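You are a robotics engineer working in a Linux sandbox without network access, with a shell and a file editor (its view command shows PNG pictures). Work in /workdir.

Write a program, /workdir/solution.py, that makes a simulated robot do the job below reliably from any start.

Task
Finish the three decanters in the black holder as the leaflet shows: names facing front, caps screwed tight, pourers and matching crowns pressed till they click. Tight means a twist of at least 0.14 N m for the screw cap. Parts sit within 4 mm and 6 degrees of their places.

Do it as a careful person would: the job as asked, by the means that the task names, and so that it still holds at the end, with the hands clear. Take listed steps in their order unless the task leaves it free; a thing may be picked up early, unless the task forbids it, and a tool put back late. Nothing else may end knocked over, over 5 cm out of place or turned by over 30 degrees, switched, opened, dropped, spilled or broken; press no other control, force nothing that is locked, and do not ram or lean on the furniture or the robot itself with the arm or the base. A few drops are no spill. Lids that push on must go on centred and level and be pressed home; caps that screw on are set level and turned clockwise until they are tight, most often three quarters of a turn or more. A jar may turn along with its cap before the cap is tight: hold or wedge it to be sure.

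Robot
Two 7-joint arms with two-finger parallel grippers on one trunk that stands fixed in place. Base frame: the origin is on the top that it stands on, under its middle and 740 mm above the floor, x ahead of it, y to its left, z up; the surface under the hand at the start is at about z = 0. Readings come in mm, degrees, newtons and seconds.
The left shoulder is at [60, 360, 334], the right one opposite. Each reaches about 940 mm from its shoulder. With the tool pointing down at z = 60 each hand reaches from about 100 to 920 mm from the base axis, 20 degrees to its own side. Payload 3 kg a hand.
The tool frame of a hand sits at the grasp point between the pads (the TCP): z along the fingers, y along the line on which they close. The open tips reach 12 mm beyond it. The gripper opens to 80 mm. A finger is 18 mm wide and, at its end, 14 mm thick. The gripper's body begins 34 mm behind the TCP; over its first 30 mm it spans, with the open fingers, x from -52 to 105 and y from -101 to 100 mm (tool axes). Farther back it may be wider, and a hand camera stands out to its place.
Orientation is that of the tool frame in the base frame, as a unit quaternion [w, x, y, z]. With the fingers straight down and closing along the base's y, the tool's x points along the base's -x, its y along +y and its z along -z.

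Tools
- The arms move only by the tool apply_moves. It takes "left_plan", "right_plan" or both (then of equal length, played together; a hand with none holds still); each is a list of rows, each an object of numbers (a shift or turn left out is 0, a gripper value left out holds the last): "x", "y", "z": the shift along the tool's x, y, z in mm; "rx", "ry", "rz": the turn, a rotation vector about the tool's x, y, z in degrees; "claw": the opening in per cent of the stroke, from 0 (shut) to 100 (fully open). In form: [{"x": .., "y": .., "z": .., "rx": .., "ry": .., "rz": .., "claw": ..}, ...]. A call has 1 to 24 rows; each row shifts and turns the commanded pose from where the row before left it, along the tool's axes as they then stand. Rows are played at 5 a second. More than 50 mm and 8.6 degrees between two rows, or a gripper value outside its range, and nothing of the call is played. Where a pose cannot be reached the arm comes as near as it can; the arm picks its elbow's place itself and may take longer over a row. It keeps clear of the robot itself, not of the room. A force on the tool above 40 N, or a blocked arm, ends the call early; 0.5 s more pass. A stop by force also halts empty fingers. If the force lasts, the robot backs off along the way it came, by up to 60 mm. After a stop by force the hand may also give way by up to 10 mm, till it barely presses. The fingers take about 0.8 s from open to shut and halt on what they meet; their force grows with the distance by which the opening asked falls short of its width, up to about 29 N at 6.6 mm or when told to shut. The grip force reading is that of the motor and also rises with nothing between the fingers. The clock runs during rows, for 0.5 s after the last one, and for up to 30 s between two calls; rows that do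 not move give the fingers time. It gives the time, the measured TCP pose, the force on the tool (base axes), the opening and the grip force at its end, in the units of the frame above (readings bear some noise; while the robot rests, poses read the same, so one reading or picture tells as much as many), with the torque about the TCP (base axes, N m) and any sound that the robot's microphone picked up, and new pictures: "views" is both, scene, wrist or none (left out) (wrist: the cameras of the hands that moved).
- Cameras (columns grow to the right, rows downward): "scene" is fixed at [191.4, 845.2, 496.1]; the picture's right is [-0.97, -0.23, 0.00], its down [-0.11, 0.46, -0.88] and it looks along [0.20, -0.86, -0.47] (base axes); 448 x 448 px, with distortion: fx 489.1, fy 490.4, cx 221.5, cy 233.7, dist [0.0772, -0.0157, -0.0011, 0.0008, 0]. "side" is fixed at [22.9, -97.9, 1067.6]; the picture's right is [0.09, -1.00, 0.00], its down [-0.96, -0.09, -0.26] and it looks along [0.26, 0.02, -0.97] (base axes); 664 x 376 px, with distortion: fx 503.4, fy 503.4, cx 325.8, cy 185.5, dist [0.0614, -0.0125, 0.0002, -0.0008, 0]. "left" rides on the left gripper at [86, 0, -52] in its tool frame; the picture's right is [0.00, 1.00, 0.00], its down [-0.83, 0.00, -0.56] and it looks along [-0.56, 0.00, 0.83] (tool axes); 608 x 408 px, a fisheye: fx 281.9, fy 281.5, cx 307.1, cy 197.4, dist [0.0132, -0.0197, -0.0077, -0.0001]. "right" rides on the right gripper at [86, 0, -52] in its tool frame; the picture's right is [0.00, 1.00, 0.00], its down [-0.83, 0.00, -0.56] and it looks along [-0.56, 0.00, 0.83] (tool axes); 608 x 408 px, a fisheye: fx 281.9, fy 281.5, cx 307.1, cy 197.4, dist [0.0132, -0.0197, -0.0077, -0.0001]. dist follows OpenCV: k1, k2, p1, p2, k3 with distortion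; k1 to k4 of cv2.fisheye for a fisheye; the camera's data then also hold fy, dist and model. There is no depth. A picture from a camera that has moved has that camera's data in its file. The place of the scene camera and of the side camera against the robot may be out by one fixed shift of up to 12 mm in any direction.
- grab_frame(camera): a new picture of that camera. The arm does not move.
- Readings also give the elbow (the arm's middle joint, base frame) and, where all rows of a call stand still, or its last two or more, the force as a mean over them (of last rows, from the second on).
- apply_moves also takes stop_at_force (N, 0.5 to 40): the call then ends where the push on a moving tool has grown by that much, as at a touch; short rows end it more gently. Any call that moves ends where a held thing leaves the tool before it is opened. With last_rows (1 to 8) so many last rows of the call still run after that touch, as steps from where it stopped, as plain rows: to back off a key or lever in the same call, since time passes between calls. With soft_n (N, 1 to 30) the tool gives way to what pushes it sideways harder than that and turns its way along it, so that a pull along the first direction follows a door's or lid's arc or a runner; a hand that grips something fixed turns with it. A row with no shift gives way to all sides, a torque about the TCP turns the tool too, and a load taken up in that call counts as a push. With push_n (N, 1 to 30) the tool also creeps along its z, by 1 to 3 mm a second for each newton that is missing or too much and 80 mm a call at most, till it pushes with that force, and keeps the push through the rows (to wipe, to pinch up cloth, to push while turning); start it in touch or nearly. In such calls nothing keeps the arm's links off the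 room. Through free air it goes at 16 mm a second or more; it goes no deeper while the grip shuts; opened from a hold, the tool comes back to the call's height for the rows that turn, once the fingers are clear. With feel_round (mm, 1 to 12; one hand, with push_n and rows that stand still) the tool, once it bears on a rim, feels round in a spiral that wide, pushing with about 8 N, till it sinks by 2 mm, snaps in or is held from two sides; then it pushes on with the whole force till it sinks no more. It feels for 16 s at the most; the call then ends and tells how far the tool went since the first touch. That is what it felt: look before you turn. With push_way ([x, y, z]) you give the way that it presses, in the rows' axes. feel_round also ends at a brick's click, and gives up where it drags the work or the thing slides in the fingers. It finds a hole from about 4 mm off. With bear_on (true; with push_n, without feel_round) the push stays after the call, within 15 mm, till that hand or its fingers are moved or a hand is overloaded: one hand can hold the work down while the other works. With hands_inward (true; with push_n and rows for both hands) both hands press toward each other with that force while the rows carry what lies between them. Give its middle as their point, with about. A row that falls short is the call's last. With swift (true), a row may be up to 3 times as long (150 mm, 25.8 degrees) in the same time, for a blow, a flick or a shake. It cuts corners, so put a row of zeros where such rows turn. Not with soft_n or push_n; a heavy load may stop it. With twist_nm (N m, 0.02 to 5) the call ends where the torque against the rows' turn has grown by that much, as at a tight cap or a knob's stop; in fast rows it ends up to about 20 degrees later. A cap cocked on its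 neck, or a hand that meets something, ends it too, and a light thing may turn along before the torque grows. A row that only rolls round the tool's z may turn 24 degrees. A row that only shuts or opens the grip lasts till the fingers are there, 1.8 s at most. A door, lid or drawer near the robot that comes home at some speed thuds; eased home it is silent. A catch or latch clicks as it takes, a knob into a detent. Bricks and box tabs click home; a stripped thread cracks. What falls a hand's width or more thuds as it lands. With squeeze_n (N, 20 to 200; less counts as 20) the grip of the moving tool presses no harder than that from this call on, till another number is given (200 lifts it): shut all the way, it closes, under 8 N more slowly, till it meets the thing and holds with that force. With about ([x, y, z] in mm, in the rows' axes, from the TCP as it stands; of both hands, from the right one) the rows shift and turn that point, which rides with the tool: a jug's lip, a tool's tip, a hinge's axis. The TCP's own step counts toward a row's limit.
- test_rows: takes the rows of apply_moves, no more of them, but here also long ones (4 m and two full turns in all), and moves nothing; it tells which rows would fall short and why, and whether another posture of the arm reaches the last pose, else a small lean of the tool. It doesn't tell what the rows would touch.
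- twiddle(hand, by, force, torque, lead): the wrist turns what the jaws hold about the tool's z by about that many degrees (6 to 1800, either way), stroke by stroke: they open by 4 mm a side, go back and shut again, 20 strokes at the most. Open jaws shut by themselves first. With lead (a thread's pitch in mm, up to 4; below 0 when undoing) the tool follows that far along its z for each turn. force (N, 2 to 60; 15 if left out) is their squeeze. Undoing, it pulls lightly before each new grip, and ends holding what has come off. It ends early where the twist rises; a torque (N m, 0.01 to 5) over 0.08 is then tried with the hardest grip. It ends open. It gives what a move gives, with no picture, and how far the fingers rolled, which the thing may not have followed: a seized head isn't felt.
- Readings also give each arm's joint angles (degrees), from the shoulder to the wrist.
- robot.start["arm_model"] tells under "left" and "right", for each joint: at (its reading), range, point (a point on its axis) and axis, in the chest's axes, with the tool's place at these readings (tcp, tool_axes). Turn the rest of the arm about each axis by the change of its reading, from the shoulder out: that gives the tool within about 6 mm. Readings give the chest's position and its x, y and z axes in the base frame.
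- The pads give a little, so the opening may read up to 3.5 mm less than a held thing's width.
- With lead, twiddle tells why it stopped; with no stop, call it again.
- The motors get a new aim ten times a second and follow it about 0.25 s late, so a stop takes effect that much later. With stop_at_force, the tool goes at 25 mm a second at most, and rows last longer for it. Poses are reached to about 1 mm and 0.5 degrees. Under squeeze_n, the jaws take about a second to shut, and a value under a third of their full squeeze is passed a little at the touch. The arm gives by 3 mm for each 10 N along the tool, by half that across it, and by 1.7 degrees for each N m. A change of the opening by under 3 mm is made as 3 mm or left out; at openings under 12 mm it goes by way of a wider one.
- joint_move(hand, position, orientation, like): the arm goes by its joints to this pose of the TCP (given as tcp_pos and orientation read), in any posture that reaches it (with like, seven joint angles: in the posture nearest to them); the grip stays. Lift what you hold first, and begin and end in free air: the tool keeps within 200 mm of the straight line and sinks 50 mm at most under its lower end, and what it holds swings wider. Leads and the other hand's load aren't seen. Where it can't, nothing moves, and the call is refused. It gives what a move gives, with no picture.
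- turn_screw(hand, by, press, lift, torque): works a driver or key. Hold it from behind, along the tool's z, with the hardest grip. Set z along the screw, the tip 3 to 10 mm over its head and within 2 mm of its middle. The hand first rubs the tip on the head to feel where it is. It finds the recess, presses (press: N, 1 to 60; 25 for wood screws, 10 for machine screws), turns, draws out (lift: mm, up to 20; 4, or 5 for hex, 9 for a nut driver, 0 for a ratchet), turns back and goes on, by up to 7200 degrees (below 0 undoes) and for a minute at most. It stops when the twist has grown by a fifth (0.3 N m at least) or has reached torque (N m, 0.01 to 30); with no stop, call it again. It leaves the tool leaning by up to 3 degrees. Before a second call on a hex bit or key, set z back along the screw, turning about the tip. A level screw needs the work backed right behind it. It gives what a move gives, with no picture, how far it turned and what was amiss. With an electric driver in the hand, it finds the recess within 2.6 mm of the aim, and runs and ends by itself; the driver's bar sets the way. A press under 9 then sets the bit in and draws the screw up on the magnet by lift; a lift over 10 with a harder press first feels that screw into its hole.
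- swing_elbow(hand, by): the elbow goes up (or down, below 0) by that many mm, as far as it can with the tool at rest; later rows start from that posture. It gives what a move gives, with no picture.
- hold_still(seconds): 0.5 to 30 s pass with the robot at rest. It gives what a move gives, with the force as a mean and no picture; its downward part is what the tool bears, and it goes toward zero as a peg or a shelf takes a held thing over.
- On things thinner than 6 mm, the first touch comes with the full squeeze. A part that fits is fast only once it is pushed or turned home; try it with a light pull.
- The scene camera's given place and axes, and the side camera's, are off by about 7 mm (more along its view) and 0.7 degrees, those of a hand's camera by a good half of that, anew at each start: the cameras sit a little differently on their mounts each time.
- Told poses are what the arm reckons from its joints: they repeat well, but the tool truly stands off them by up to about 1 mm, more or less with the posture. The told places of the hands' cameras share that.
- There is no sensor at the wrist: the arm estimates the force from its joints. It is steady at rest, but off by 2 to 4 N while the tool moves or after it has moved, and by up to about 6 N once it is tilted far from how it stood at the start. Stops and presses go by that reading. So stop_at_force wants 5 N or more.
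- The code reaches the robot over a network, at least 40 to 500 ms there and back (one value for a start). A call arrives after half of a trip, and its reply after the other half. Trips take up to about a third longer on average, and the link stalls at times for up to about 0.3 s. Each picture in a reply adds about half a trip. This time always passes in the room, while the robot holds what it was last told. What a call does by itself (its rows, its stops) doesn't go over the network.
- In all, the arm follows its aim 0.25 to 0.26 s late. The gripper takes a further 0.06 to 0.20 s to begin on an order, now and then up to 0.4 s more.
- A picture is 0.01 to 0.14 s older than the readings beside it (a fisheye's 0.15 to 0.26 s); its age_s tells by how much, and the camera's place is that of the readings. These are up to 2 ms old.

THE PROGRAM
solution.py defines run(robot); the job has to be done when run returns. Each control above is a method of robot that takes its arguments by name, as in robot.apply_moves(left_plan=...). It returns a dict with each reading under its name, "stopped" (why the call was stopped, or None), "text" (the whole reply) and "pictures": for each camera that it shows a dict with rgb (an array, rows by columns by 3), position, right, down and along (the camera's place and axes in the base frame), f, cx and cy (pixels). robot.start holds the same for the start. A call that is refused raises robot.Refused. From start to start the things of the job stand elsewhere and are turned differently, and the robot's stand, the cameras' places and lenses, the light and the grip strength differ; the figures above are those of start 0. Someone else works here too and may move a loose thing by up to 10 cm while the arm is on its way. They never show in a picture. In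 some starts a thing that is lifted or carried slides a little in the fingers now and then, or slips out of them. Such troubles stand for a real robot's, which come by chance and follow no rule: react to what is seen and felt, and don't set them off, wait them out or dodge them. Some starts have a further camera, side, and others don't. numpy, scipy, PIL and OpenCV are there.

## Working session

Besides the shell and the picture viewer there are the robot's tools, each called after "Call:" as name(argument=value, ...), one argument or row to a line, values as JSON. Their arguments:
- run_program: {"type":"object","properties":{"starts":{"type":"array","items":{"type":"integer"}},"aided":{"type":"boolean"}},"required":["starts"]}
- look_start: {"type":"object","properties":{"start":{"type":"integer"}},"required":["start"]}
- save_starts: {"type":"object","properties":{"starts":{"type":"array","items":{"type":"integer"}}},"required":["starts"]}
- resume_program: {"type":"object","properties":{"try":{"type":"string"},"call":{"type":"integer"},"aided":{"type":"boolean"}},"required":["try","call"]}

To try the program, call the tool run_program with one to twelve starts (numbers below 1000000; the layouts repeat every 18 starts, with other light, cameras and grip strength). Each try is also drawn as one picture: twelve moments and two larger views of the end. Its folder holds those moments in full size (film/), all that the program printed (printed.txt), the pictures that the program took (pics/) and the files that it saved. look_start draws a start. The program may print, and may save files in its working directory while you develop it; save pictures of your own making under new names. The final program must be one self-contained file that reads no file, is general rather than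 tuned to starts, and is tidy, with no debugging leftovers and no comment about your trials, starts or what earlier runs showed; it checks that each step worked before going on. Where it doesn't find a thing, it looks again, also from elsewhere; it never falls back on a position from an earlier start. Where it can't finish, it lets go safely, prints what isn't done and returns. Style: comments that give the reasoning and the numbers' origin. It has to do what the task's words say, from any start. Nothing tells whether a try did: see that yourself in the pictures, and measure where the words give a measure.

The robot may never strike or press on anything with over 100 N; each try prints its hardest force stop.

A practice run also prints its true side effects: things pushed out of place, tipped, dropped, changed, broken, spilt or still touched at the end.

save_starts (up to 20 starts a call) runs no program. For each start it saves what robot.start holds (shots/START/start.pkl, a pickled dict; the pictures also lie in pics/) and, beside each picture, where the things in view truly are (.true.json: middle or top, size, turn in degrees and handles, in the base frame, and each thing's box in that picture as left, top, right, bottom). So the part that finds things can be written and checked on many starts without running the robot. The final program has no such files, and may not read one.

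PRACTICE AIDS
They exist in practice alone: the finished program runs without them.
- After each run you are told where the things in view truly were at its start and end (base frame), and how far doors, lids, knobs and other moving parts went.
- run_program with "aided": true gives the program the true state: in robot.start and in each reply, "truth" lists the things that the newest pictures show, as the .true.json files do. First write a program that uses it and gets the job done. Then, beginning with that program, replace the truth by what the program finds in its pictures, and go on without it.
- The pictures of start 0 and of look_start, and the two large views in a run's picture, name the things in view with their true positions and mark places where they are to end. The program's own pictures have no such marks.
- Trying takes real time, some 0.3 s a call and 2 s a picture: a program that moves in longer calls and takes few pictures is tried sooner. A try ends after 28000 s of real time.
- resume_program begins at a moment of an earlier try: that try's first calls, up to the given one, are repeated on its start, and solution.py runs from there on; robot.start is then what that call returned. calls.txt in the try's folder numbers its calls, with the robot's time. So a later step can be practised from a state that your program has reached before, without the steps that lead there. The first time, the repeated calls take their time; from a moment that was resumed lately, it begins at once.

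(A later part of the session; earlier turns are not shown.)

Call:
run_program(
  starts=[1,2,3,5,6,7],
  aided=true,
)

```text
start 1: the program ran to its end; ended at 931 s after 496 calls; force stops 0; side effects: crown green is still touched; picture: runs/017_start1/film.png
truly, at the start (base frame, mm): red decanter middle [314.0, 480.0, 68.0], turned -46.0 degrees; neck collar middle [369.0, 153.0, 6.0], turned -86.0 degrees; blue decanter middle [215.0, 341.0, 68.0], turned -175.0 degrees; neck collar middle [429.0, 35.0, 6.0], turned -141.0 degrees; green decanter middle [378.0, 324.0, 68.0], turned -103.0 degrees; neck collar middle [444.0, -46.0, 6.0], turned 48.0 degrees; pourer middle [245.0, -215.0, 15.0], turned -90.0 degrees; screw cap middle [321.0, -206.0, 18.0], turned 23.0 degrees; red crown middle [415.0, -243.0, 24.0], turned -78.0 degrees; pourer middle [245.0, -270.0, 15.0], turned -90.0 degrees; screw cap middle [321.0, -280.0, 18.0], turned -68.0 degrees; blue crown middle [451.0, -349.0, 24.0], turned -93.0 degrees; pourer middle [245.0, -325.0, 15.0], turned -90.0 degrees; screw cap middle [332.0, -407.0, 18.0], turned -116.0 degrees; green crown middle [410.0, -156.0, 24.0], turned -105.0 degrees; decanter leaflet middle [610.0, 46.0, 133.0], turned -88.0 degrees
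truly, at the end (base frame, mm): red decanter middle [295.0, 170.0, 76.0], turned -88.0 degrees; neck collar middle [295.0, -49.0, 120.0], turned -114.0 degrees; blue decanter middle [295.0, 60.0, 76.0], turned 92.0 degrees; neck collar middle [294.0, 60.0, 120.0], turned -49.0 degrees; green decanter middle [295.0, -50.0, 76.0], turned 91.0 degrees; neck collar middle [294.0, 169.0, 120.0], turned 140.0 degrees; pourer middle [295.0, -50.0, 145.0], turned 61.0 degrees; screw cap middle [295.0, -50.0, 145.0], turned -96.0 degrees; red crown middle [415.0, -243.0, 24.0], turned -78.0 degrees; pourer middle [295.0, 60.0, 145.0], turned 61.0 degrees; screw cap middle [295.0, 60.0, 145.0], turned -66.0 degrees; blue crown middle [451.0, -349.0, 24.0], turned -93.0 degrees; pourer middle [295.0, 170.0, 145.0], turned -149.0 degrees; screw cap middle [295.0, 170.0, 145.0], turned 36.0 degrees; green crown middle [457.0, 362.0, 782.0], turned -11.0 degrees
green crown: the green crown has slipped out of the fingers
green crown: something has been moved near the green crown
green crown: the fingers closed on 57.5 mm, which is not the green crown
green crown: the fingers closed on 56.9 mm, which is not the green crown
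green crown: the fingers closed on 52.5 mm, which is not the green crown
green crown: the fingers closed on 53.1 mm, which is not the green crown
not done: green crown, blue crown, red crown

start 2: the program ran to its end; ended at 634 s after 444 calls; force stops 0; side effects: none; picture: runs/017_start2/film.png
truly, at the start (base frame, mm): red decanter middle [308.0, 299.0, 68.0], turned -79.0 degrees; neck collar middle [468.0, 2.0, 6.0], turned -93.0 degrees; blue decanter middle [226.0, 191.0, 68.0], turned -46.0 degrees; neck collar middle [388.0, -38.0, 6.0], turned 61.0 degrees; green decanter middle [451.0, 232.0, 68.0], turned -112.0 degrees; neck collar middle [394.0, 135.0, 6.0], turned 27.0 degrees; pourer middle [245.0, -315.0, 15.0], turned -90.0 degrees; screw cap middle [344.0, -297.0, 18.0], turned -75.0 degrees; red crown middle [403.0, -344.0, 24.0], turned -96.0 degrees; pourer middle [245.0, -370.0, 15.0], turned -90.0 degrees; screw cap middle [408.0, -241.0, 18.0], turned -90.0 degrees; blue crown middle [486.0, -385.0, 24.0], turned -132.0 degrees; pourer middle [245.0, -425.0, 15.0], turned -90.0 degrees; screw cap middle [383.0, -425.0, 18.0], turned -130.0 degrees; green crown middle [474.0, -195.0, 24.0], turned -68.0 degrees; decanter leaflet middle [617.0, -75.0, 133.0], turned -90.0 degrees
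truly, at the end (base frame, mm): red decanter middle [295.0, 70.0, 76.0], turned -91.0 degrees; neck collar middle [295.0, -41.0, 120.0], turned 177.0 degrees; blue decanter middle [295.0, -40.0, 76.0], turned -88.0 degrees; neck collar middle [295.0, 71.0, 120.0], turned -29.0 degrees; green decanter middle [296.0, -150.0, 76.0], turned 90.0 degrees; neck collar middle [297.0, -150.0, 120.0], turned 51.0 degrees; pourer middle [174.0, -344.0, 13.0], turned -76.0 degrees; screw cap middle [344.0, -297.0, 18.0], turned -75.0 degrees; red crown middle [403.0, -344.0, 24.0], turned -96.0 degrees; pourer middle [245.0, -370.0, 15.0], turned -93.0 degrees; screw cap middle [408.0, -241.0, 18.0], turned -90.0 degrees; blue crown middle [486.0, -385.0, 24.0], turned -132.0 degrees; pourer middle [245.0, -425.0, 15.0], turned -90.0 degrees; screw cap middle [383.0, -425.0, 18.0], turned -130.0 degrees; green crown middle [474.0, -195.0, 24.0], turned -68.0 degrees
green pourer: the pourer does not go on
green pourer: the pourer did not click
green pourer: the pourer did not click
green pourer: the pourer did not click
green pourer: the pourer did not click
green pourer: the pourer did not click
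not done: green pourer, blue pourer, red pourer, green cap, blue cap, red cap, green crown, blue crown, red crown

start 3: the program ran to its end; ended at 927 s after 490 calls; force stops 0; side effects: none; picture: runs/017_start3/film.png
truly, at the start (base frame, mm): red decanter middle [275.0, 476.0, 68.0], turned 93.0 degrees; neck collar middle [403.0, 340.0, 6.0], turned -177.0 degrees; blue decanter middle [175.0, 235.0, 68.0], turned -15.0 degrees; neck collar middle [437.0, 51.0, 6.0], turned -180.0 degrees; green decanter middle [483.0, 259.0, 68.0], turned -116.0 degrees; neck collar middle [448.0, -38.0, 6.0], turned 169.0 degrees; pourer middle [245.0, -215.0, 15.0], turned -90.0 degrees; screw cap middle [320.0, -215.0, 18.0], turned 71.0 degrees; red crown middle [398.0, -266.0, 24.0], turned -93.0 degrees; pourer middle [245.0, -270.0, 15.0], turned -90.0 degrees; screw cap middle [341.0, -279.0, 18.0], turned -84.0 degrees; blue crown middle [498.0, -328.0, 24.0], turned 115.0 degrees; pourer middle [245.0, -325.0, 15.0], turned -90.0 degrees; screw cap middle [418.0, -333.0, 18.0], turned -127.0 degrees; green crown middle [430.0, -132.0, 24.0], turned -92.0 degrees; decanter leaflet middle [608.0, -14.0, 133.0], turned -89.0 degrees
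truly, at the end (base frame, mm): red decanter middle [295.0, 170.0, 76.0], turned -90.0 degrees; neck collar middle [294.0, -51.0, 120.0], turned 27.0 degrees; blue decanter middle [295.0, 60.0, 76.0], turned -89.0 degrees; neck collar middle [295.0, 60.0, 120.0], turned -59.0 degrees; green decanter middle [295.0, -50.0, 76.0], turned -90.0 degrees; neck collar middle [296.0, 170.0, 120.0], turned -112.0 degrees; pourer middle [295.0, -50.0, 145.0], turned 60.0 degrees; screw cap middle [295.0, -50.0, 145.0], turned -18.0 degrees; red crown middle [295.0, 170.0, 150.0], turned -2.0 degrees; pourer middle [295.0, 60.0, 145.0], turned 36.0 degrees; screw cap middle [295.0, 60.0, 145.0], turned -23.0 degrees; blue crown middle [295.0, 60.0, 150.0], turned 115.0 degrees; pourer middle [295.0, 170.0, 145.0], turned -150.0 degrees; screw cap middle [295.0, 170.0, 145.0], turned 22.0 degrees; green crown middle [295.0, -50.0, 150.0], turned -3.0 degrees
done

start 5: the program ran to its end; ended at 427 s after 278 calls; force stops 0; side effects: pourer is still touched; picture: runs/017_start5/film.png
truly, at the start (base frame, mm): red decanter middle [433.0, 359.0, 68.0], turned -107.0 degrees; neck collar middle [193.0, -19.0, 6.0], turned 87.0 degrees; blue decanter middle [185.0, 179.0, 68.0], turned -17.0 degrees; neck collar middle [200.0, -248.0, 6.0], turned -22.0 degrees; green decanter middle [381.0, 234.0, 68.0], turned 55.0 degrees; neck collar middle [209.0, -154.0, 6.0], turned -42.0 degrees; pourer middle [245.0, -315.0, 15.0], turned -90.0 degrees; screw cap middle [342.0, -311.0, 18.0], turned 167.0 degrees; red crown middle [505.0, -245.0, 24.0], turned -57.0 degrees; pourer middle [245.0, -370.0, 15.0], turned -90.0 degrees; screw cap middle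 [403.0, -393.0, 18.0], turned -115.0 degrees; blue crown middle [505.0, -340.0, 24.0], turned -57.0 degrees; pourer middle [245.0, -425.0, 15.0], turned -90.0 degrees; screw cap middle [467.0, -453.0, 18.0], turned 63.0 degrees; green crown middle [369.0, -245.0, 24.0], turned -66.0 degrees; decanter leaflet middle [555.0, 94.0, 133.0], turned -87.0 degrees
truly, at the end (base frame, mm): red decanter middle [296.0, 70.0, 76.0], turned 90.0 degrees; neck collar middle [295.0, -150.0, 120.0], turned -28.0 degrees; blue decanter middle [295.0, -40.0, 76.0], turned -90.0 degrees; neck collar middle [296.0, 68.0, 120.0], turned -53.0 degrees; green decanter middle [294.0, -150.0, 76.0], turned -90.0 degrees; neck collar middle [296.0, -41.0, 120.0], turned -133.0 degrees; pourer middle [454.0, 360.0, 774.0], turned -59.0 degrees; screw cap middle [342.0, -311.0, 18.0], turned 167.0 degrees; red crown middle [505.0, -245.0, 24.0], turned -57.0 degrees; pourer middle [245.0, -370.0, 15.0], turned -90.0 degrees; screw cap middle [403.0, -393.0, 18.0], turned -115.0 degrees; blue crown middle [505.0, -340.0, 24.0], turned -57.0 degrees; pourer middle [245.0, -425.0, 15.0], turned -90.0 degrees; screw cap middle [467.0, -453.0, 18.0], turned 63.0 degrees; green crown middle [369.0, -245.0, 24.0], turned -66.0 degrees
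green pourer: the left arm has no clear way
green pourer: the left arm has no clear way
green pourer: the left arm has no clear way
green pourer: the left arm has no clear way
green pourer: the left arm has no clear way
green pourer: the left arm has no clear way
not done: green pourer, blue pourer, red pourer, green cap, blue cap, red cap, green crown, blue crown, red crown

start 6: the program ran to its end; ended at 908 s after 509 calls; force stops 0; side effects: none; picture: runs/017_start6/film.png
truly, at the start (base frame, mm): red decanter middle [371.0, 422.0, 68.0], turned -81.0 degrees; neck collar middle [160.0, -51.0, 6.0], turned -78.0 degrees; blue decanter middle [191.0, 234.0, 68.0], turned -1.0 degrees; neck collar middle [210.0, -169.0, 6.0], turned -163.0 degrees; green decanter middle [313.0, 253.0, 68.0], turned -108.0 degrees; neck collar middle [397.0, -5.0, 6.0], turned -135.0 degrees; pourer middle [245.0, -265.0, 15.0], turned -90.0 degrees; screw cap middle [368.0, -227.0, 18.0], turned -105.0 degrees; red crown middle [494.0, -278.0, 24.0], turned 41.0 degrees; pourer middle [245.0, -320.0, 15.0], turned -90.0 degrees; screw cap middle [333.0, -343.0, 18.0], turned -88.0 degrees; blue crown middle [483.0, -393.0, 24.0], turned -101.0 degrees; pourer middle [245.0, -375.0, 15.0], turned -90.0 degrees; screw cap middle [363.0, -290.0, 18.0], turned -112.0 degrees; green crown middle [448.0, -196.0, 24.0], turned 43.0 degrees; decanter leaflet middle [617.0, 80.0, 133.0], turned -86.0 degrees
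truly, at the end (base frame, mm): red decanter middle [295.0, 120.0, 76.0], turned 92.0 degrees; neck collar middle [296.0, 10.0, 120.0], turned 163.0 degrees; blue decanter middle [295.0, 10.0, 76.0], turned -89.0 degrees; neck collar middle [295.0, 120.0, 120.0], turned -71.0 degrees; green decanter middle [295.0, -100.0, 76.0], turned -89.0 degrees; neck collar middle [294.0, -99.0, 120.0], turned -74.0 degrees; pourer middle [295.0, -100.0, 145.0], turned -59.0 degrees; screw cap middle [295.0, -100.0, 145.0], turned -104.0 degrees; red crown middle [295.0, 120.0, 150.0], turned 131.0 degrees; pourer middle [295.0, 10.0, 145.0], turned -179.0 degrees; screw cap middle [295.0, 120.0, 145.0], turned 64.0 degrees; blue crown middle [295.0, 10.0, 150.0], turned 49.0 degrees; pourer middle [295.0, 120.0, 145.0], turned 151.0 degrees; screw cap middle [295.0, 10.0, 145.0], turned 129.0 degrees; green crown middle [295.0, -100.0, 150.0], turned -47.0 degrees
done

start 7: the program ran to its end; ended at 1041 s after 561 calls; force stops 0; side effects: none; picture: runs/017_start7/film.png
truly, at the start (base frame, mm): red decanter middle [302.0, 339.0, 68.0], turned -68.0 degrees; neck collar middle [137.0, 32.0, 6.0], turned -179.0 degrees; blue decanter middle [165.0, 219.0, 68.0], turned -161.0 degrees; neck collar middle [406.0, -261.0, 6.0], turned -41.0 degrees; green decanter middle [392.0, 224.0, 68.0], turned -120.0 degrees; neck collar middle [428.0, 36.0, 6.0], turned -38.0 degrees; pourer middle [245.0, -315.0, 15.0], turned -90.0 degrees; screw cap middle [376.0, -336.0, 18.0], turned -93.0 degrees; red crown middle [495.0, -254.0, 24.0], turned -54.0 degrees; pourer middle [245.0, -370.0, 15.0], turned -90.0 degrees; screw cap middle [318.0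, -308.0, 18.0], turned 21.0 degrees; blue crown middle [446.0, -435.0, 24.0], turned -109.0 degrees; pourer middle [245.0, -425.0, 15.0], turned -90.0 degrees; screw cap middle [434.0, -372.0, 18.0], turned -5.0 degrees; green crown middle [400.0, -160.0, 24.0], turned -91.0 degrees; decanter leaflet middle [594.0, 26.0, 133.0], turned -87.0 degrees
truly, at the end (base frame, mm): red decanter middle [295.0, 70.0, 76.0], turned -89.0 degrees; neck collar middle [295.0, -149.0, 120.0], turned 122.0 degrees; blue decanter middle [295.0, -40.0, 76.0], turned -89.0 degrees; neck collar middle [294.0, 70.0, 120.0], turned 24.0 degrees; green decanter middle [295.0, -150.0, 76.0], turned 91.0 degrees; neck collar middle [293.0, -39.0, 120.0], turned 61.0 degrees; pourer middle [295.0, -150.0, 145.0], turned -29.0 degrees; screw cap middle [295.0, -40.0, 145.0], turned 58.0 degrees; red crown middle [295.0, 70.0, 150.0], turned 36.0 degrees; pourer middle [295.0, -40.0, 145.0], turned 121.0 degrees; screw cap middle [295.0, -150.0, 145.0], turned 143.0 degrees; blue crown middle [295.0, -40.0, 150.0], turned 10.0 degrees; pourer middle [295.0, 70.0, 145.0], turned 124.0 degrees; screw cap middle [295.0, 70.0, 145.0], turned 176.0 degrees; green crown middle [295.0, -150.0, 150.0], turned 29.0 degrees
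green collar: the collar has slipped out of the fingers
green collar: the collar has slipped out of the fingers
done
```

```bash
cd /workdir; ls runs | tail -12; wc -l src/*; cat src/a_things.py src/b_arm.py
```

```text
014_start9
015_start0
015_start4
015_start9
016_start0
016_start4
017_start1
017_start2
017_start3
017_start5
017_start6
017_start7
  191 src/a_things.py
  228 src/b_arm.py
  312 src/c_vision.py
  239 src/d_room.py
  362 src/e_job.py
   41 src/z_debug.py
 1373 total
"""Finish three decanters in their holder, as the leaflet shows.

The leaflet's order is kept: decanters, collars, pourers, screw caps, crowns.
Everything is found with the two hand cameras, which are first calibrated on the
holder. Each part is measured again just before it is gripped, and once more in
the fingers, together with its seat, just before it goes on. Heights, clicks, the
twist and a last look tell whether a step has worked.

Lengths are in mm, angles in degrees, forces in N. A pose is a 4 x 4 matrix in the
base frame; a thing's pose sits in the middle of its foot, with z along its axis.
"""
import heapq
import itertools
from collections import namedtuple
from functools import lru_cache, partial

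import cv2
import numpy as np
from scipy import ndimage
from scipy.sparse.csgraph import dijkstra
from scipy.spatial.transform import Rotation

X, Y, Z = np.eye(3)
CROSS = np.cross(np.eye(3), np.eye(3)[:, None])   # CROSS @ a @ b is the cross product of a and b


class Setback(Exception):
    """A step has not worked; the text says why."""


class Slipped(Setback):
    def __init__(self, part):
        super().__init__(f'the {part} has slipped out of the fingers')
        self.part = part


# ------------------------------------------------------------------ geometry

def spin(axis, degrees):
    """Rotation matrix about a unit axis, or a stack of them for an array of angles."""
    k = CROSS @ axis
    t = np.radians(degrees)[..., None, None]
    return np.eye(3) + np.sin(t) * k + (1 - np.cos(t)) * (k @ k)


def frame(at=(0, 0, 0), turn=np.eye(3)):
    pose = np.eye(4)
    pose[:3, :3], pose[:3, 3] = turn, at
    return pose


def nudge(six):
    """The pose for a shift and a rotation vector."""
    return frame(six[:3], Rotation.from_rotvec(six[3:], degrees=True).as_matrix())


def turn_vector(turn):
    return Rotation.from_matrix(turn).as_rotvec(degrees=True)


def inverse(pose):
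    return frame(-pose[:3, 3] @ pose[:3, :3], pose[:3, :3].T)


def carried(pose, points):
    return points @ pose[:3, :3].T + pose[:3, 3]


def raised(pose, by):
    return frame(by * Z) @ pose


def apart(a, b):
    """Distance between two poses, seen from above."""
    return float(np.linalg.norm(a[:2, 3] - b[:2, 3]))


def tilt(pose):
    return float(np.degrees(np.arccos(np.clip(pose[2, 2], -1, 1))))


def unit(v):
    return v / (np.linalg.norm(v, axis=-1, keepdims=True) + 1e-12)


def tool_turn(yaw, lean=0):
    """Fingers down, the camera looking towards yaw; a lean swings the fingers that way too."""
    return spin(Z, yaw) @ spin(Y, -lean) @ np.diag([-1.0, 1.0, -1.0])


def lathe(*profile, sides=40):
    """Corner points of a round solid from (radius, height) pairs."""
    a = np.arange(sides) * 2 * np.pi / sides
    return np.vstack([np.c_[r * np.cos(a), r * np.sin(a), np.full(sides, z)] for r, z in profile])


def block(corner, *profile):
    """Corner points of a solid with rounded uprights from (half x, half y, height) triples."""
    a = np.radians([0, 22.5, 45, 67.5, 90])
    layers = [np.c_[hx + corner * (np.cos(a) - 1), hy + corner * (np.sin(a) - 1), np.full(5, z)]
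              for hx, hy, z in profile]
    return np.vstack([layer * [sx, sy, 1] for layer in layers for sx in (1, -1) for sy in (1, -1)])


def box(xs, ys, zs):
    return np.array(list(itertools.product(xs, ys, zs)), float)


def skin(xs, ys, zs, step):
    """Points all over the faces of a box."""
    spans = np.array([xs, ys, zs], float)
    grid = box(*(np.linspace(a, b, int(np.ceil(abs(b - a) / step)) + 1) for a, b in spans))
    return grid[(grid[:, :, None] == spans).any((1, 2))]


# -------------------------------------------------------------------- things

# For clearances and lines of sight a convex piece is wrapped in planes with these normals.
FACETS = unit(np.vstack([lathe((1, 0), sides=16), lathe((1, 1), (1, -1), sides=8), Z, -Z]))

POCKET_PITCH = 110   # between the holder's three pockets
RACK_PITCH = 55      # between the pourers in their rack

# Each thing as convex pieces, measured from its outline in pictures taken all round it.
SHAPES = {
    'decanter': [np.vstack([block(6.5, (24.3, 24.3, 0), (25.8, 25.8, 2), (25.8, 25.8, 101), (25.3, 25.3, 103.5),
                                  (24.4, 24.4, 105)), lathe((13, 110))]),
                 lathe((12.5, 106), (12.5, 136))],
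    'collar': [lathe((20.5, 0), (20.9, 0.4), (20.9, 11.6), (20.5, 12))],
    'pourer': [lathe((12, 11), (12, 20.9)), lathe((7.6, 20.9), (6.2, 26.2)), lathe((7.7, 0), (9, 11))],
    'cap': [lathe((16.1, 0), (16.6, 0.5), (16.6, 33), (16, 34.5), (14.8, 35.2))],
    'crown': [lathe((20.4, 0), (20.8, 0.4), (20.8, 42), (19.6, 44.1), (17.5, 45), (10, 46.5), (1, 47))],
    'holder': [box((-41.9, 41.9), (-185.2, 185.2), (0, 5.7))]
              + [box((-38.4, 38.4), (y - 40.5, y + 40.5), (5.7, 28.1)) for y in (-POCKET_PITCH, 0, POCKET_PITCH)],
    'rack': [block(1, (22, 85.5, 0), (22, 85.5, 14))],
    'leaflet': [box((0, 4), (-210, 210), (0, 327)) @ spin(Y, 36).T],
}
POURER_RINGS = [lathe((4.5, 26.2)), lathe((12, 20.9))]   # its bore and its shoulder


class Thing:
    """Something in the room: its kind, colour and shape, and where it is believed to be."""

    def __init__(self, kind, colour=None, pose=np.eye(4), pieces=None):
        self.kind, self.colour, self.pose = kind, colour, pose
        self.named = 0.0   # for a decanter: how sure it is that the name is on its x faces
        self.tried = 0     # how often a hand has gone for it
        self.pieces = SHAPES[kind] if pieces is None else pieces
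        self.planes = np.array([(piece @ FACETS.T).max(0) for piece in self.pieces])
        corners = np.vstack(self.pieces)
        self.heart = (corners.min(0) + corners.max(0)) / 2
        self.size = np.linalg.norm(corners - self.heart, axis=1).max()

    def __str__(self):
        return f'{self.colour} {self.kind}' if self.kind in ('decanter', 'crown') else self.kind

    @property
    def middle(self):
        return carried(self.pose, self.heart)

    def distance(self, point):
        """How far a point is from each piece, at the least."""
        return (FACETS @ ((point - self.pose[:3, 3]) @ self.pose[:3, :3]) - self.planes).max(1)

    def crossed(self, eye, points, margin):
        """Where the lines from the eye (0) to the points (1) enter each piece; inf if they don't."""
        back = inverse(self.pose)
        eye = carried(back, eye)
        slope = (carried(back, points) - eye) @ FACETS.T + 1e-9
        hits = (self.planes + margin - eye @ FACETS.T)[:, None] / slope
        enter = np.where(slope < 0, hits, 0).max(2)
        leave = np.where(slope > 0, hits, np.inf).min(2)
        return np.where(enter < leave, enter, np.inf)


def fixture(xs, ys, zs, pose=np.eye(4)):
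    return Thing('fixture', pose=pose, pieces=[box(xs, ys, zs)])


def clearance(points, radii, things, enough=40.0):
    """The smallest gap between some balls and some things, counted up to `enough`."""
    centre = points.mean(0)
    span = (np.linalg.norm(points - centre, axis=1) + radii).max()
    for thing in things:
        near = thing.planes[thing.distance(centre) < span + enough]
        if len(near):
            heights = FACETS @ thing.pose[:3, :3].T @ (points - thing.pose[:3, 3]).T
            enough = min(enough, *(((heights - planes[:, None]).max(0) - radii).min() for planes in near))
    return enough


# ---------------------------------------------------------------------- arms

# The hand in tool axes. The outer sizes are the data sheet's; pictures of the hand show that
# only a narrow spine (camera in front, a small block behind) stands out from the flat body.
HAND_BOXES = [((-27, 27), (-103, 103), (-112, -34)),
              ((-53, 108), (-18, 18), (-95, -42)),
              ((-55, 55), (-90, 90), (-148, -108))]
HAND_SKIN = np.vstack([skin(*b, step=16) for b in HAND_BOXES])
TIP = 12   # the finger tips reach this far beyond the TCP


def finger_boxes(opening):
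    """Slim tips and thicker roots."""
    return [((-half, half), (side * opening / 2, side * (opening / 2 + thick)), zs)
            for side in (1, -1) for half, thick, zs in ((9.5, 15, (-8, TIP)), (11, 27, (-34, -8)))]


def finger_skin(opening):
    return np.vstack([skin(*b, step=7) for b in finger_boxes(opening)])


def angle_about(axis, u, v):
    """The turn about the axis that takes u towards v."""
    return np.degrees(np.arctan2((v @ (CROSS @ axis) * u).sum(-1), (u * v).sum(-1) - (u @ axis) * (v @ axis)))


def two_turns(a, b, u, v, sign):
    """The angles about the square axes b, then a, that take u to v; sign picks one of two."""
    along_a, along_b = v @ a, u @ b
    across = sign * np.sqrt((v * v).sum(-1) - along_a ** 2 - along_b ** 2)
    between = along_a[..., None] * a + along_b[..., None] * b + across[..., None] * (CROSS @ a @ b)
    return angle_about(a, between, v), angle_about(b, u, between)


class Chain:
    """One arm's kinematics, from the model that the robot gives."""

    def __init__(self, start, side):
        model = start['arm_model'][side]
        chest = frame(start['chest position'], np.array(start['chest axes']).T)
        self.zero, self.range = np.array(model['at']), np.array(model['range'])
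        self.points = carried(chest, np.array(model['point']))
        self.axes = unit(np.array(model['axis']) @ chest[:3, :3].T)
        self.tool = chest @ frame(model['tcp'], np.array(model['tool_axes']).T)

    def forward(self, joints):
        """The tool's pose, and a point and the direction of each joint's axis."""
        moved, points, axes = np.eye(4), [], []
        for point, axis, angle in zip(self.points, self.axes, joints - self.zero):
            points.append(carried(moved, point))
            axes.append(moved[:3, :3] @ axis)
            turn = spin(axis, angle)
            moved = moved @ frame(point - turn @ point, turn)
        return moved @ self.tool, points, axes

    def links(self, joints):
        """Balls (middles, radii) that cover the arm from the shoulder to the wrist."""
        tool, p, a = self.forward(joints)
        forearm = a[4] * ((p[3] - p[4]) @ a[4])
        balls = [(p[0] + (p[2] - p[0]) * s, 68) for s in (0.35, 0.65, 0.95)]
        balls += [(p[4] + forearm * s, 60) for s in (0.85, 0.65)]
        balls += [(carried(tool, -back * Z), 52) for back in (165, 210, 250)]
        for side in (1, -1):
            balls += [(p[0] + side * 55 * a[1], 72), (p[3] + side * 50 * a[3], 65), (p[4] + side * 62 * a[5], 60),
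                      (p[4] + forearm * 0.2 + side * 55 * a[5], 55),
                      (p[4] + forearm * 0.45 + side * 30 * a[5], 55)]
        return np.array([b[0] for b in balls]), np.array([b[1] for b in balls], float)

    def postures(self, pose, last):
        """All joint settings that reach a pose, for some settings of the last joint.

        With the last joint given, the wrist's place fixes the elbow's bend; the two wrist
        joints and the three shoulder joints then follow, each group in two ways.
        """
        axes, (shoulder, elbow, wrist) = self.axes, self.points[[0, 3, 4]]
        last = last - self.zero[6]
        moved = pose @ inverse(self.tool)
        turn = moved[:3, :3] @ spin(axes[6], -last)
        reach = carried(moved, self.points[6]) + turn @ (wrist - self.points[6]) - shoulder
        upper, lower = shoulder - elbow, wrist - elbow
        found = []
        with np.errstate(invalid='ignore'):
            bend = np.arccos((upper @ upper + lower @ lower - (reach ** 2).sum(1))
                             / (2 * np.linalg.norm(upper) * np.linalg.norm(lower)))
            d4 = angle_about(axes[3], lower, upper) % 360 - np.degrees(bend)
            unbend = spin(axes[3], -d4)
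            for wrist_way in (1, -1):
                d5, d6 = two_turns(axes[4], axes[5], -np.einsum('nij,ni->nj', turn, reach),
                                   unbend @ upper - lower, wrist_way)
                rest = turn @ spin(axes[5], -d6) @ spin(axes[4], -d5) @ unbend
                for shoulder_way in (1, -1):
                    d1, d2 = two_turns(axes[0], axes[1], np.broadcast_to(axes[2], reach.shape),
                                       rest @ axes[2], shoulder_way)
                    d3 = angle_about(axes[2], axes[3],
                                     spin(axes[1], -d2) @ spin(axes[0], -d1) @ rest @ axes[3])
                    found.append(np.c_[d1, d2, d3, d4, d5, d6, last])
        centre = self.range.mean(1)
        found = (np.vstack(found) + self.zero - centre + 180) % 360 - 180 + centre
        return found[self.play(found).min(1) > 3]

    def play(self, joints):
        """How far each joint is from the nearer end of its range."""
        return np.minimum(joints - self.range[:, 0], self.range[:, 1] - joints)

    def strain(self, joints):
        """Low for an upright elbow, an untwisted wrist and joints well inside their ranges.

        From such a posture straight moves leave the elbow where it is; near a joint's end, or
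        at full stretch, the robot swings the elbow sideways to get on.
        """
        joints = np.atleast_2d(joints)
        cramped = (np.clip(1 - self.play(joints) / 22, 0, 1) ** 2).sum(1)
        stretched = np.clip(1 - joints[:, 3] / 70, 0, 1) ** 2
        return 6 * cramped + 20 * stretched + (joints[:, 2] / 70) ** 2 + (joints[:, 4] / 50) ** 2

    def easiest(self, pose, near=None):
        """The least strained posture for a pose, close to another if one is given; or None."""
        last = np.arange(*self.range[6], 3.0)
        for _ in range(2):   # coarse, then fine: with the upper arm upright, a little changes much
            found = self.postures(pose, last)
            if not len(found):
                return None
            cost = self.strain(found) + (0 if near is None else (((found - near) / 40) ** 2).sum(1))
            best = found[np.argmin(cost)]
            last = best[6] + np.linspace(-3, 3, 41)
        return best


class Arm:
    """One arm: its latest readings and the ways it moves."""

    def __init__(self, robot, side):
        self.robot, self.side = robot, side
        self.chain = Chain(robot.start, side)
        self.outward = np.sign(self.chain.points[0, 1])
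        self.heard = ''
        self.opening = 80        # what the fingers were last opened to
        self.held = None         # the part in the fingers
        self.hold = None         # and its pose in tool axes
        self.note(robot.start)
        self.aim = self.pose     # the commanded pose, on which rows build

        # The camera's pose in tool axes. Pictures are placed by the tool's pose, like the moves.
        picture = robot.start['pictures'][side]
        self.mount = inverse(self.pose) @ frame(picture['position'],
                                                np.c_[picture['right'], picture['down'], picture['along']])

        # The arm's foot and column stay where they are.
        shoulder = self.chain.points[0]
        self.base = Thing('base', pose=frame(shoulder * [1, 1, 0]), pieces=[
            box((-150, 22), (-96, 96), (0, 22)), box((-155, 0), (-80, 80), (0, 110)),
            lathe((75, 0), (68, 150), (66, 380), sides=16)])
        # While the other arm works, this one rests high up.
        tool = frame(shoulder + [380, 0, 450], tool_turn(0, 40))
        self.rest = self.chain.easiest(tool)
        balls = [middle + 1.02 * radius * FACETS for middle, radius in zip(*self.chain.links(self.rest))]
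        self.resting = Thing('arm', pieces=balls + [carried(tool, box(*b)) for b in HAND_BOXES + finger_boxes(80)])

    def note(self, reply):
        w, x, y, z = reply[f'{self.side}_orientation']
        self.pose = frame(reply[f'{self.side}_tcp_pos'], Rotation.from_quat([x, y, z, w]).as_matrix())
        self.joints = np.array(reply[f'{self.side}_joint angles'], float)
        self.force = np.array(reply[f'{self.side}_contact_force'], float)  #DBG
        self.width = reply[f'{self.side}_gripper_width']
        self.stopped = reply.get('stopped')
        self.heard += f' {reply.get("heard") or ""}'
        if self.held:
            self.held.pose = self.pose @ self.hold

    def call(self, control, **arguments):
        try:
            reply = getattr(self.robot, control)(**arguments)
        except self.robot.Refused as refusal:
            raise Setback(f'{control} was refused: {refusal}') from None
        self.note(reply)
        trace_call(self, control, arguments, reply)  #DBG
        if self.held and (self.width < STEPS[self.held.kind].width - 4 or 'left the' in (self.stopped or '')):
            lost, self.held, self.aim = self.held, None, self.pose
            raise Slipped(lost)
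        return reply

    def play(self, rows, **options):
        return self.call('apply_moves', **{f'{self.side}_plan': rows}, **options)

    def rows_to(self, goal, step):
        """Equal rows along the straight line from the commanded pose (8.6 degrees is the limit)."""
        shift = goal[:3, 3] - self.aim[:3, 3]
        turn = turn_vector(self.aim[:3, :3].T @ goal[:3, :3])
        count = int(np.ceil(max(np.linalg.norm(shift) / step, np.linalg.norm(turn) / 8, 1)))
        axes, rows = self.aim[:3, :3], []
        for _ in range(count):
            row = np.r_[shift @ axes, turn] / count
            rows.append(dict(zip(('x', 'y', 'z', 'rx', 'ry', 'rz'), row.tolist())))
            axes = axes @ Rotation.from_rotvec(row[3:], degrees=True).as_matrix()
        return rows

    def glide(self, goal, step=40, **options):
        """Move straight to a pose. False if a touch or anything else ended the move early."""
        rows = self.rows_to(goal, step)
        for first in range(0, len(rows), 24):
            reply = self.play(rows[first:first + 24], **options)
            if self.stopped or any('out of reach' in key for key in reply):
                self.aim = self.pose
                return False
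        self.aim = goal
        return True

    def swing(self, joints):
        """Go by the joints to a posture."""
        goal = self.chain.forward(joints)[0]
        x, y, z, w = Rotation.from_matrix(goal[:3, :3]).as_quat().tolist()
        self.call('joint_move', hand=self.side, position=goal[:3, 3].tolist(),
                  orientation=[w, x, y, z], like=joints.tolist())
        self.aim = self.pose if self.stopped else goal
        return not self.stopped

    def jaws(self, opening):
        self.opening = opening or self.opening
        self.play([{'claw': opening / 0.8}])   # the stroke is 80 mm

    def look(self):
        """A picture from the hand's camera, after a rest longer than the picture's age."""
        self.call('hold_still', seconds=0.5)
        reply = self.robot.grab_frame(camera=self.side)
        trace_view(self, reply)  #DBG
        return View(reply['pictures'][self.side], self)
```

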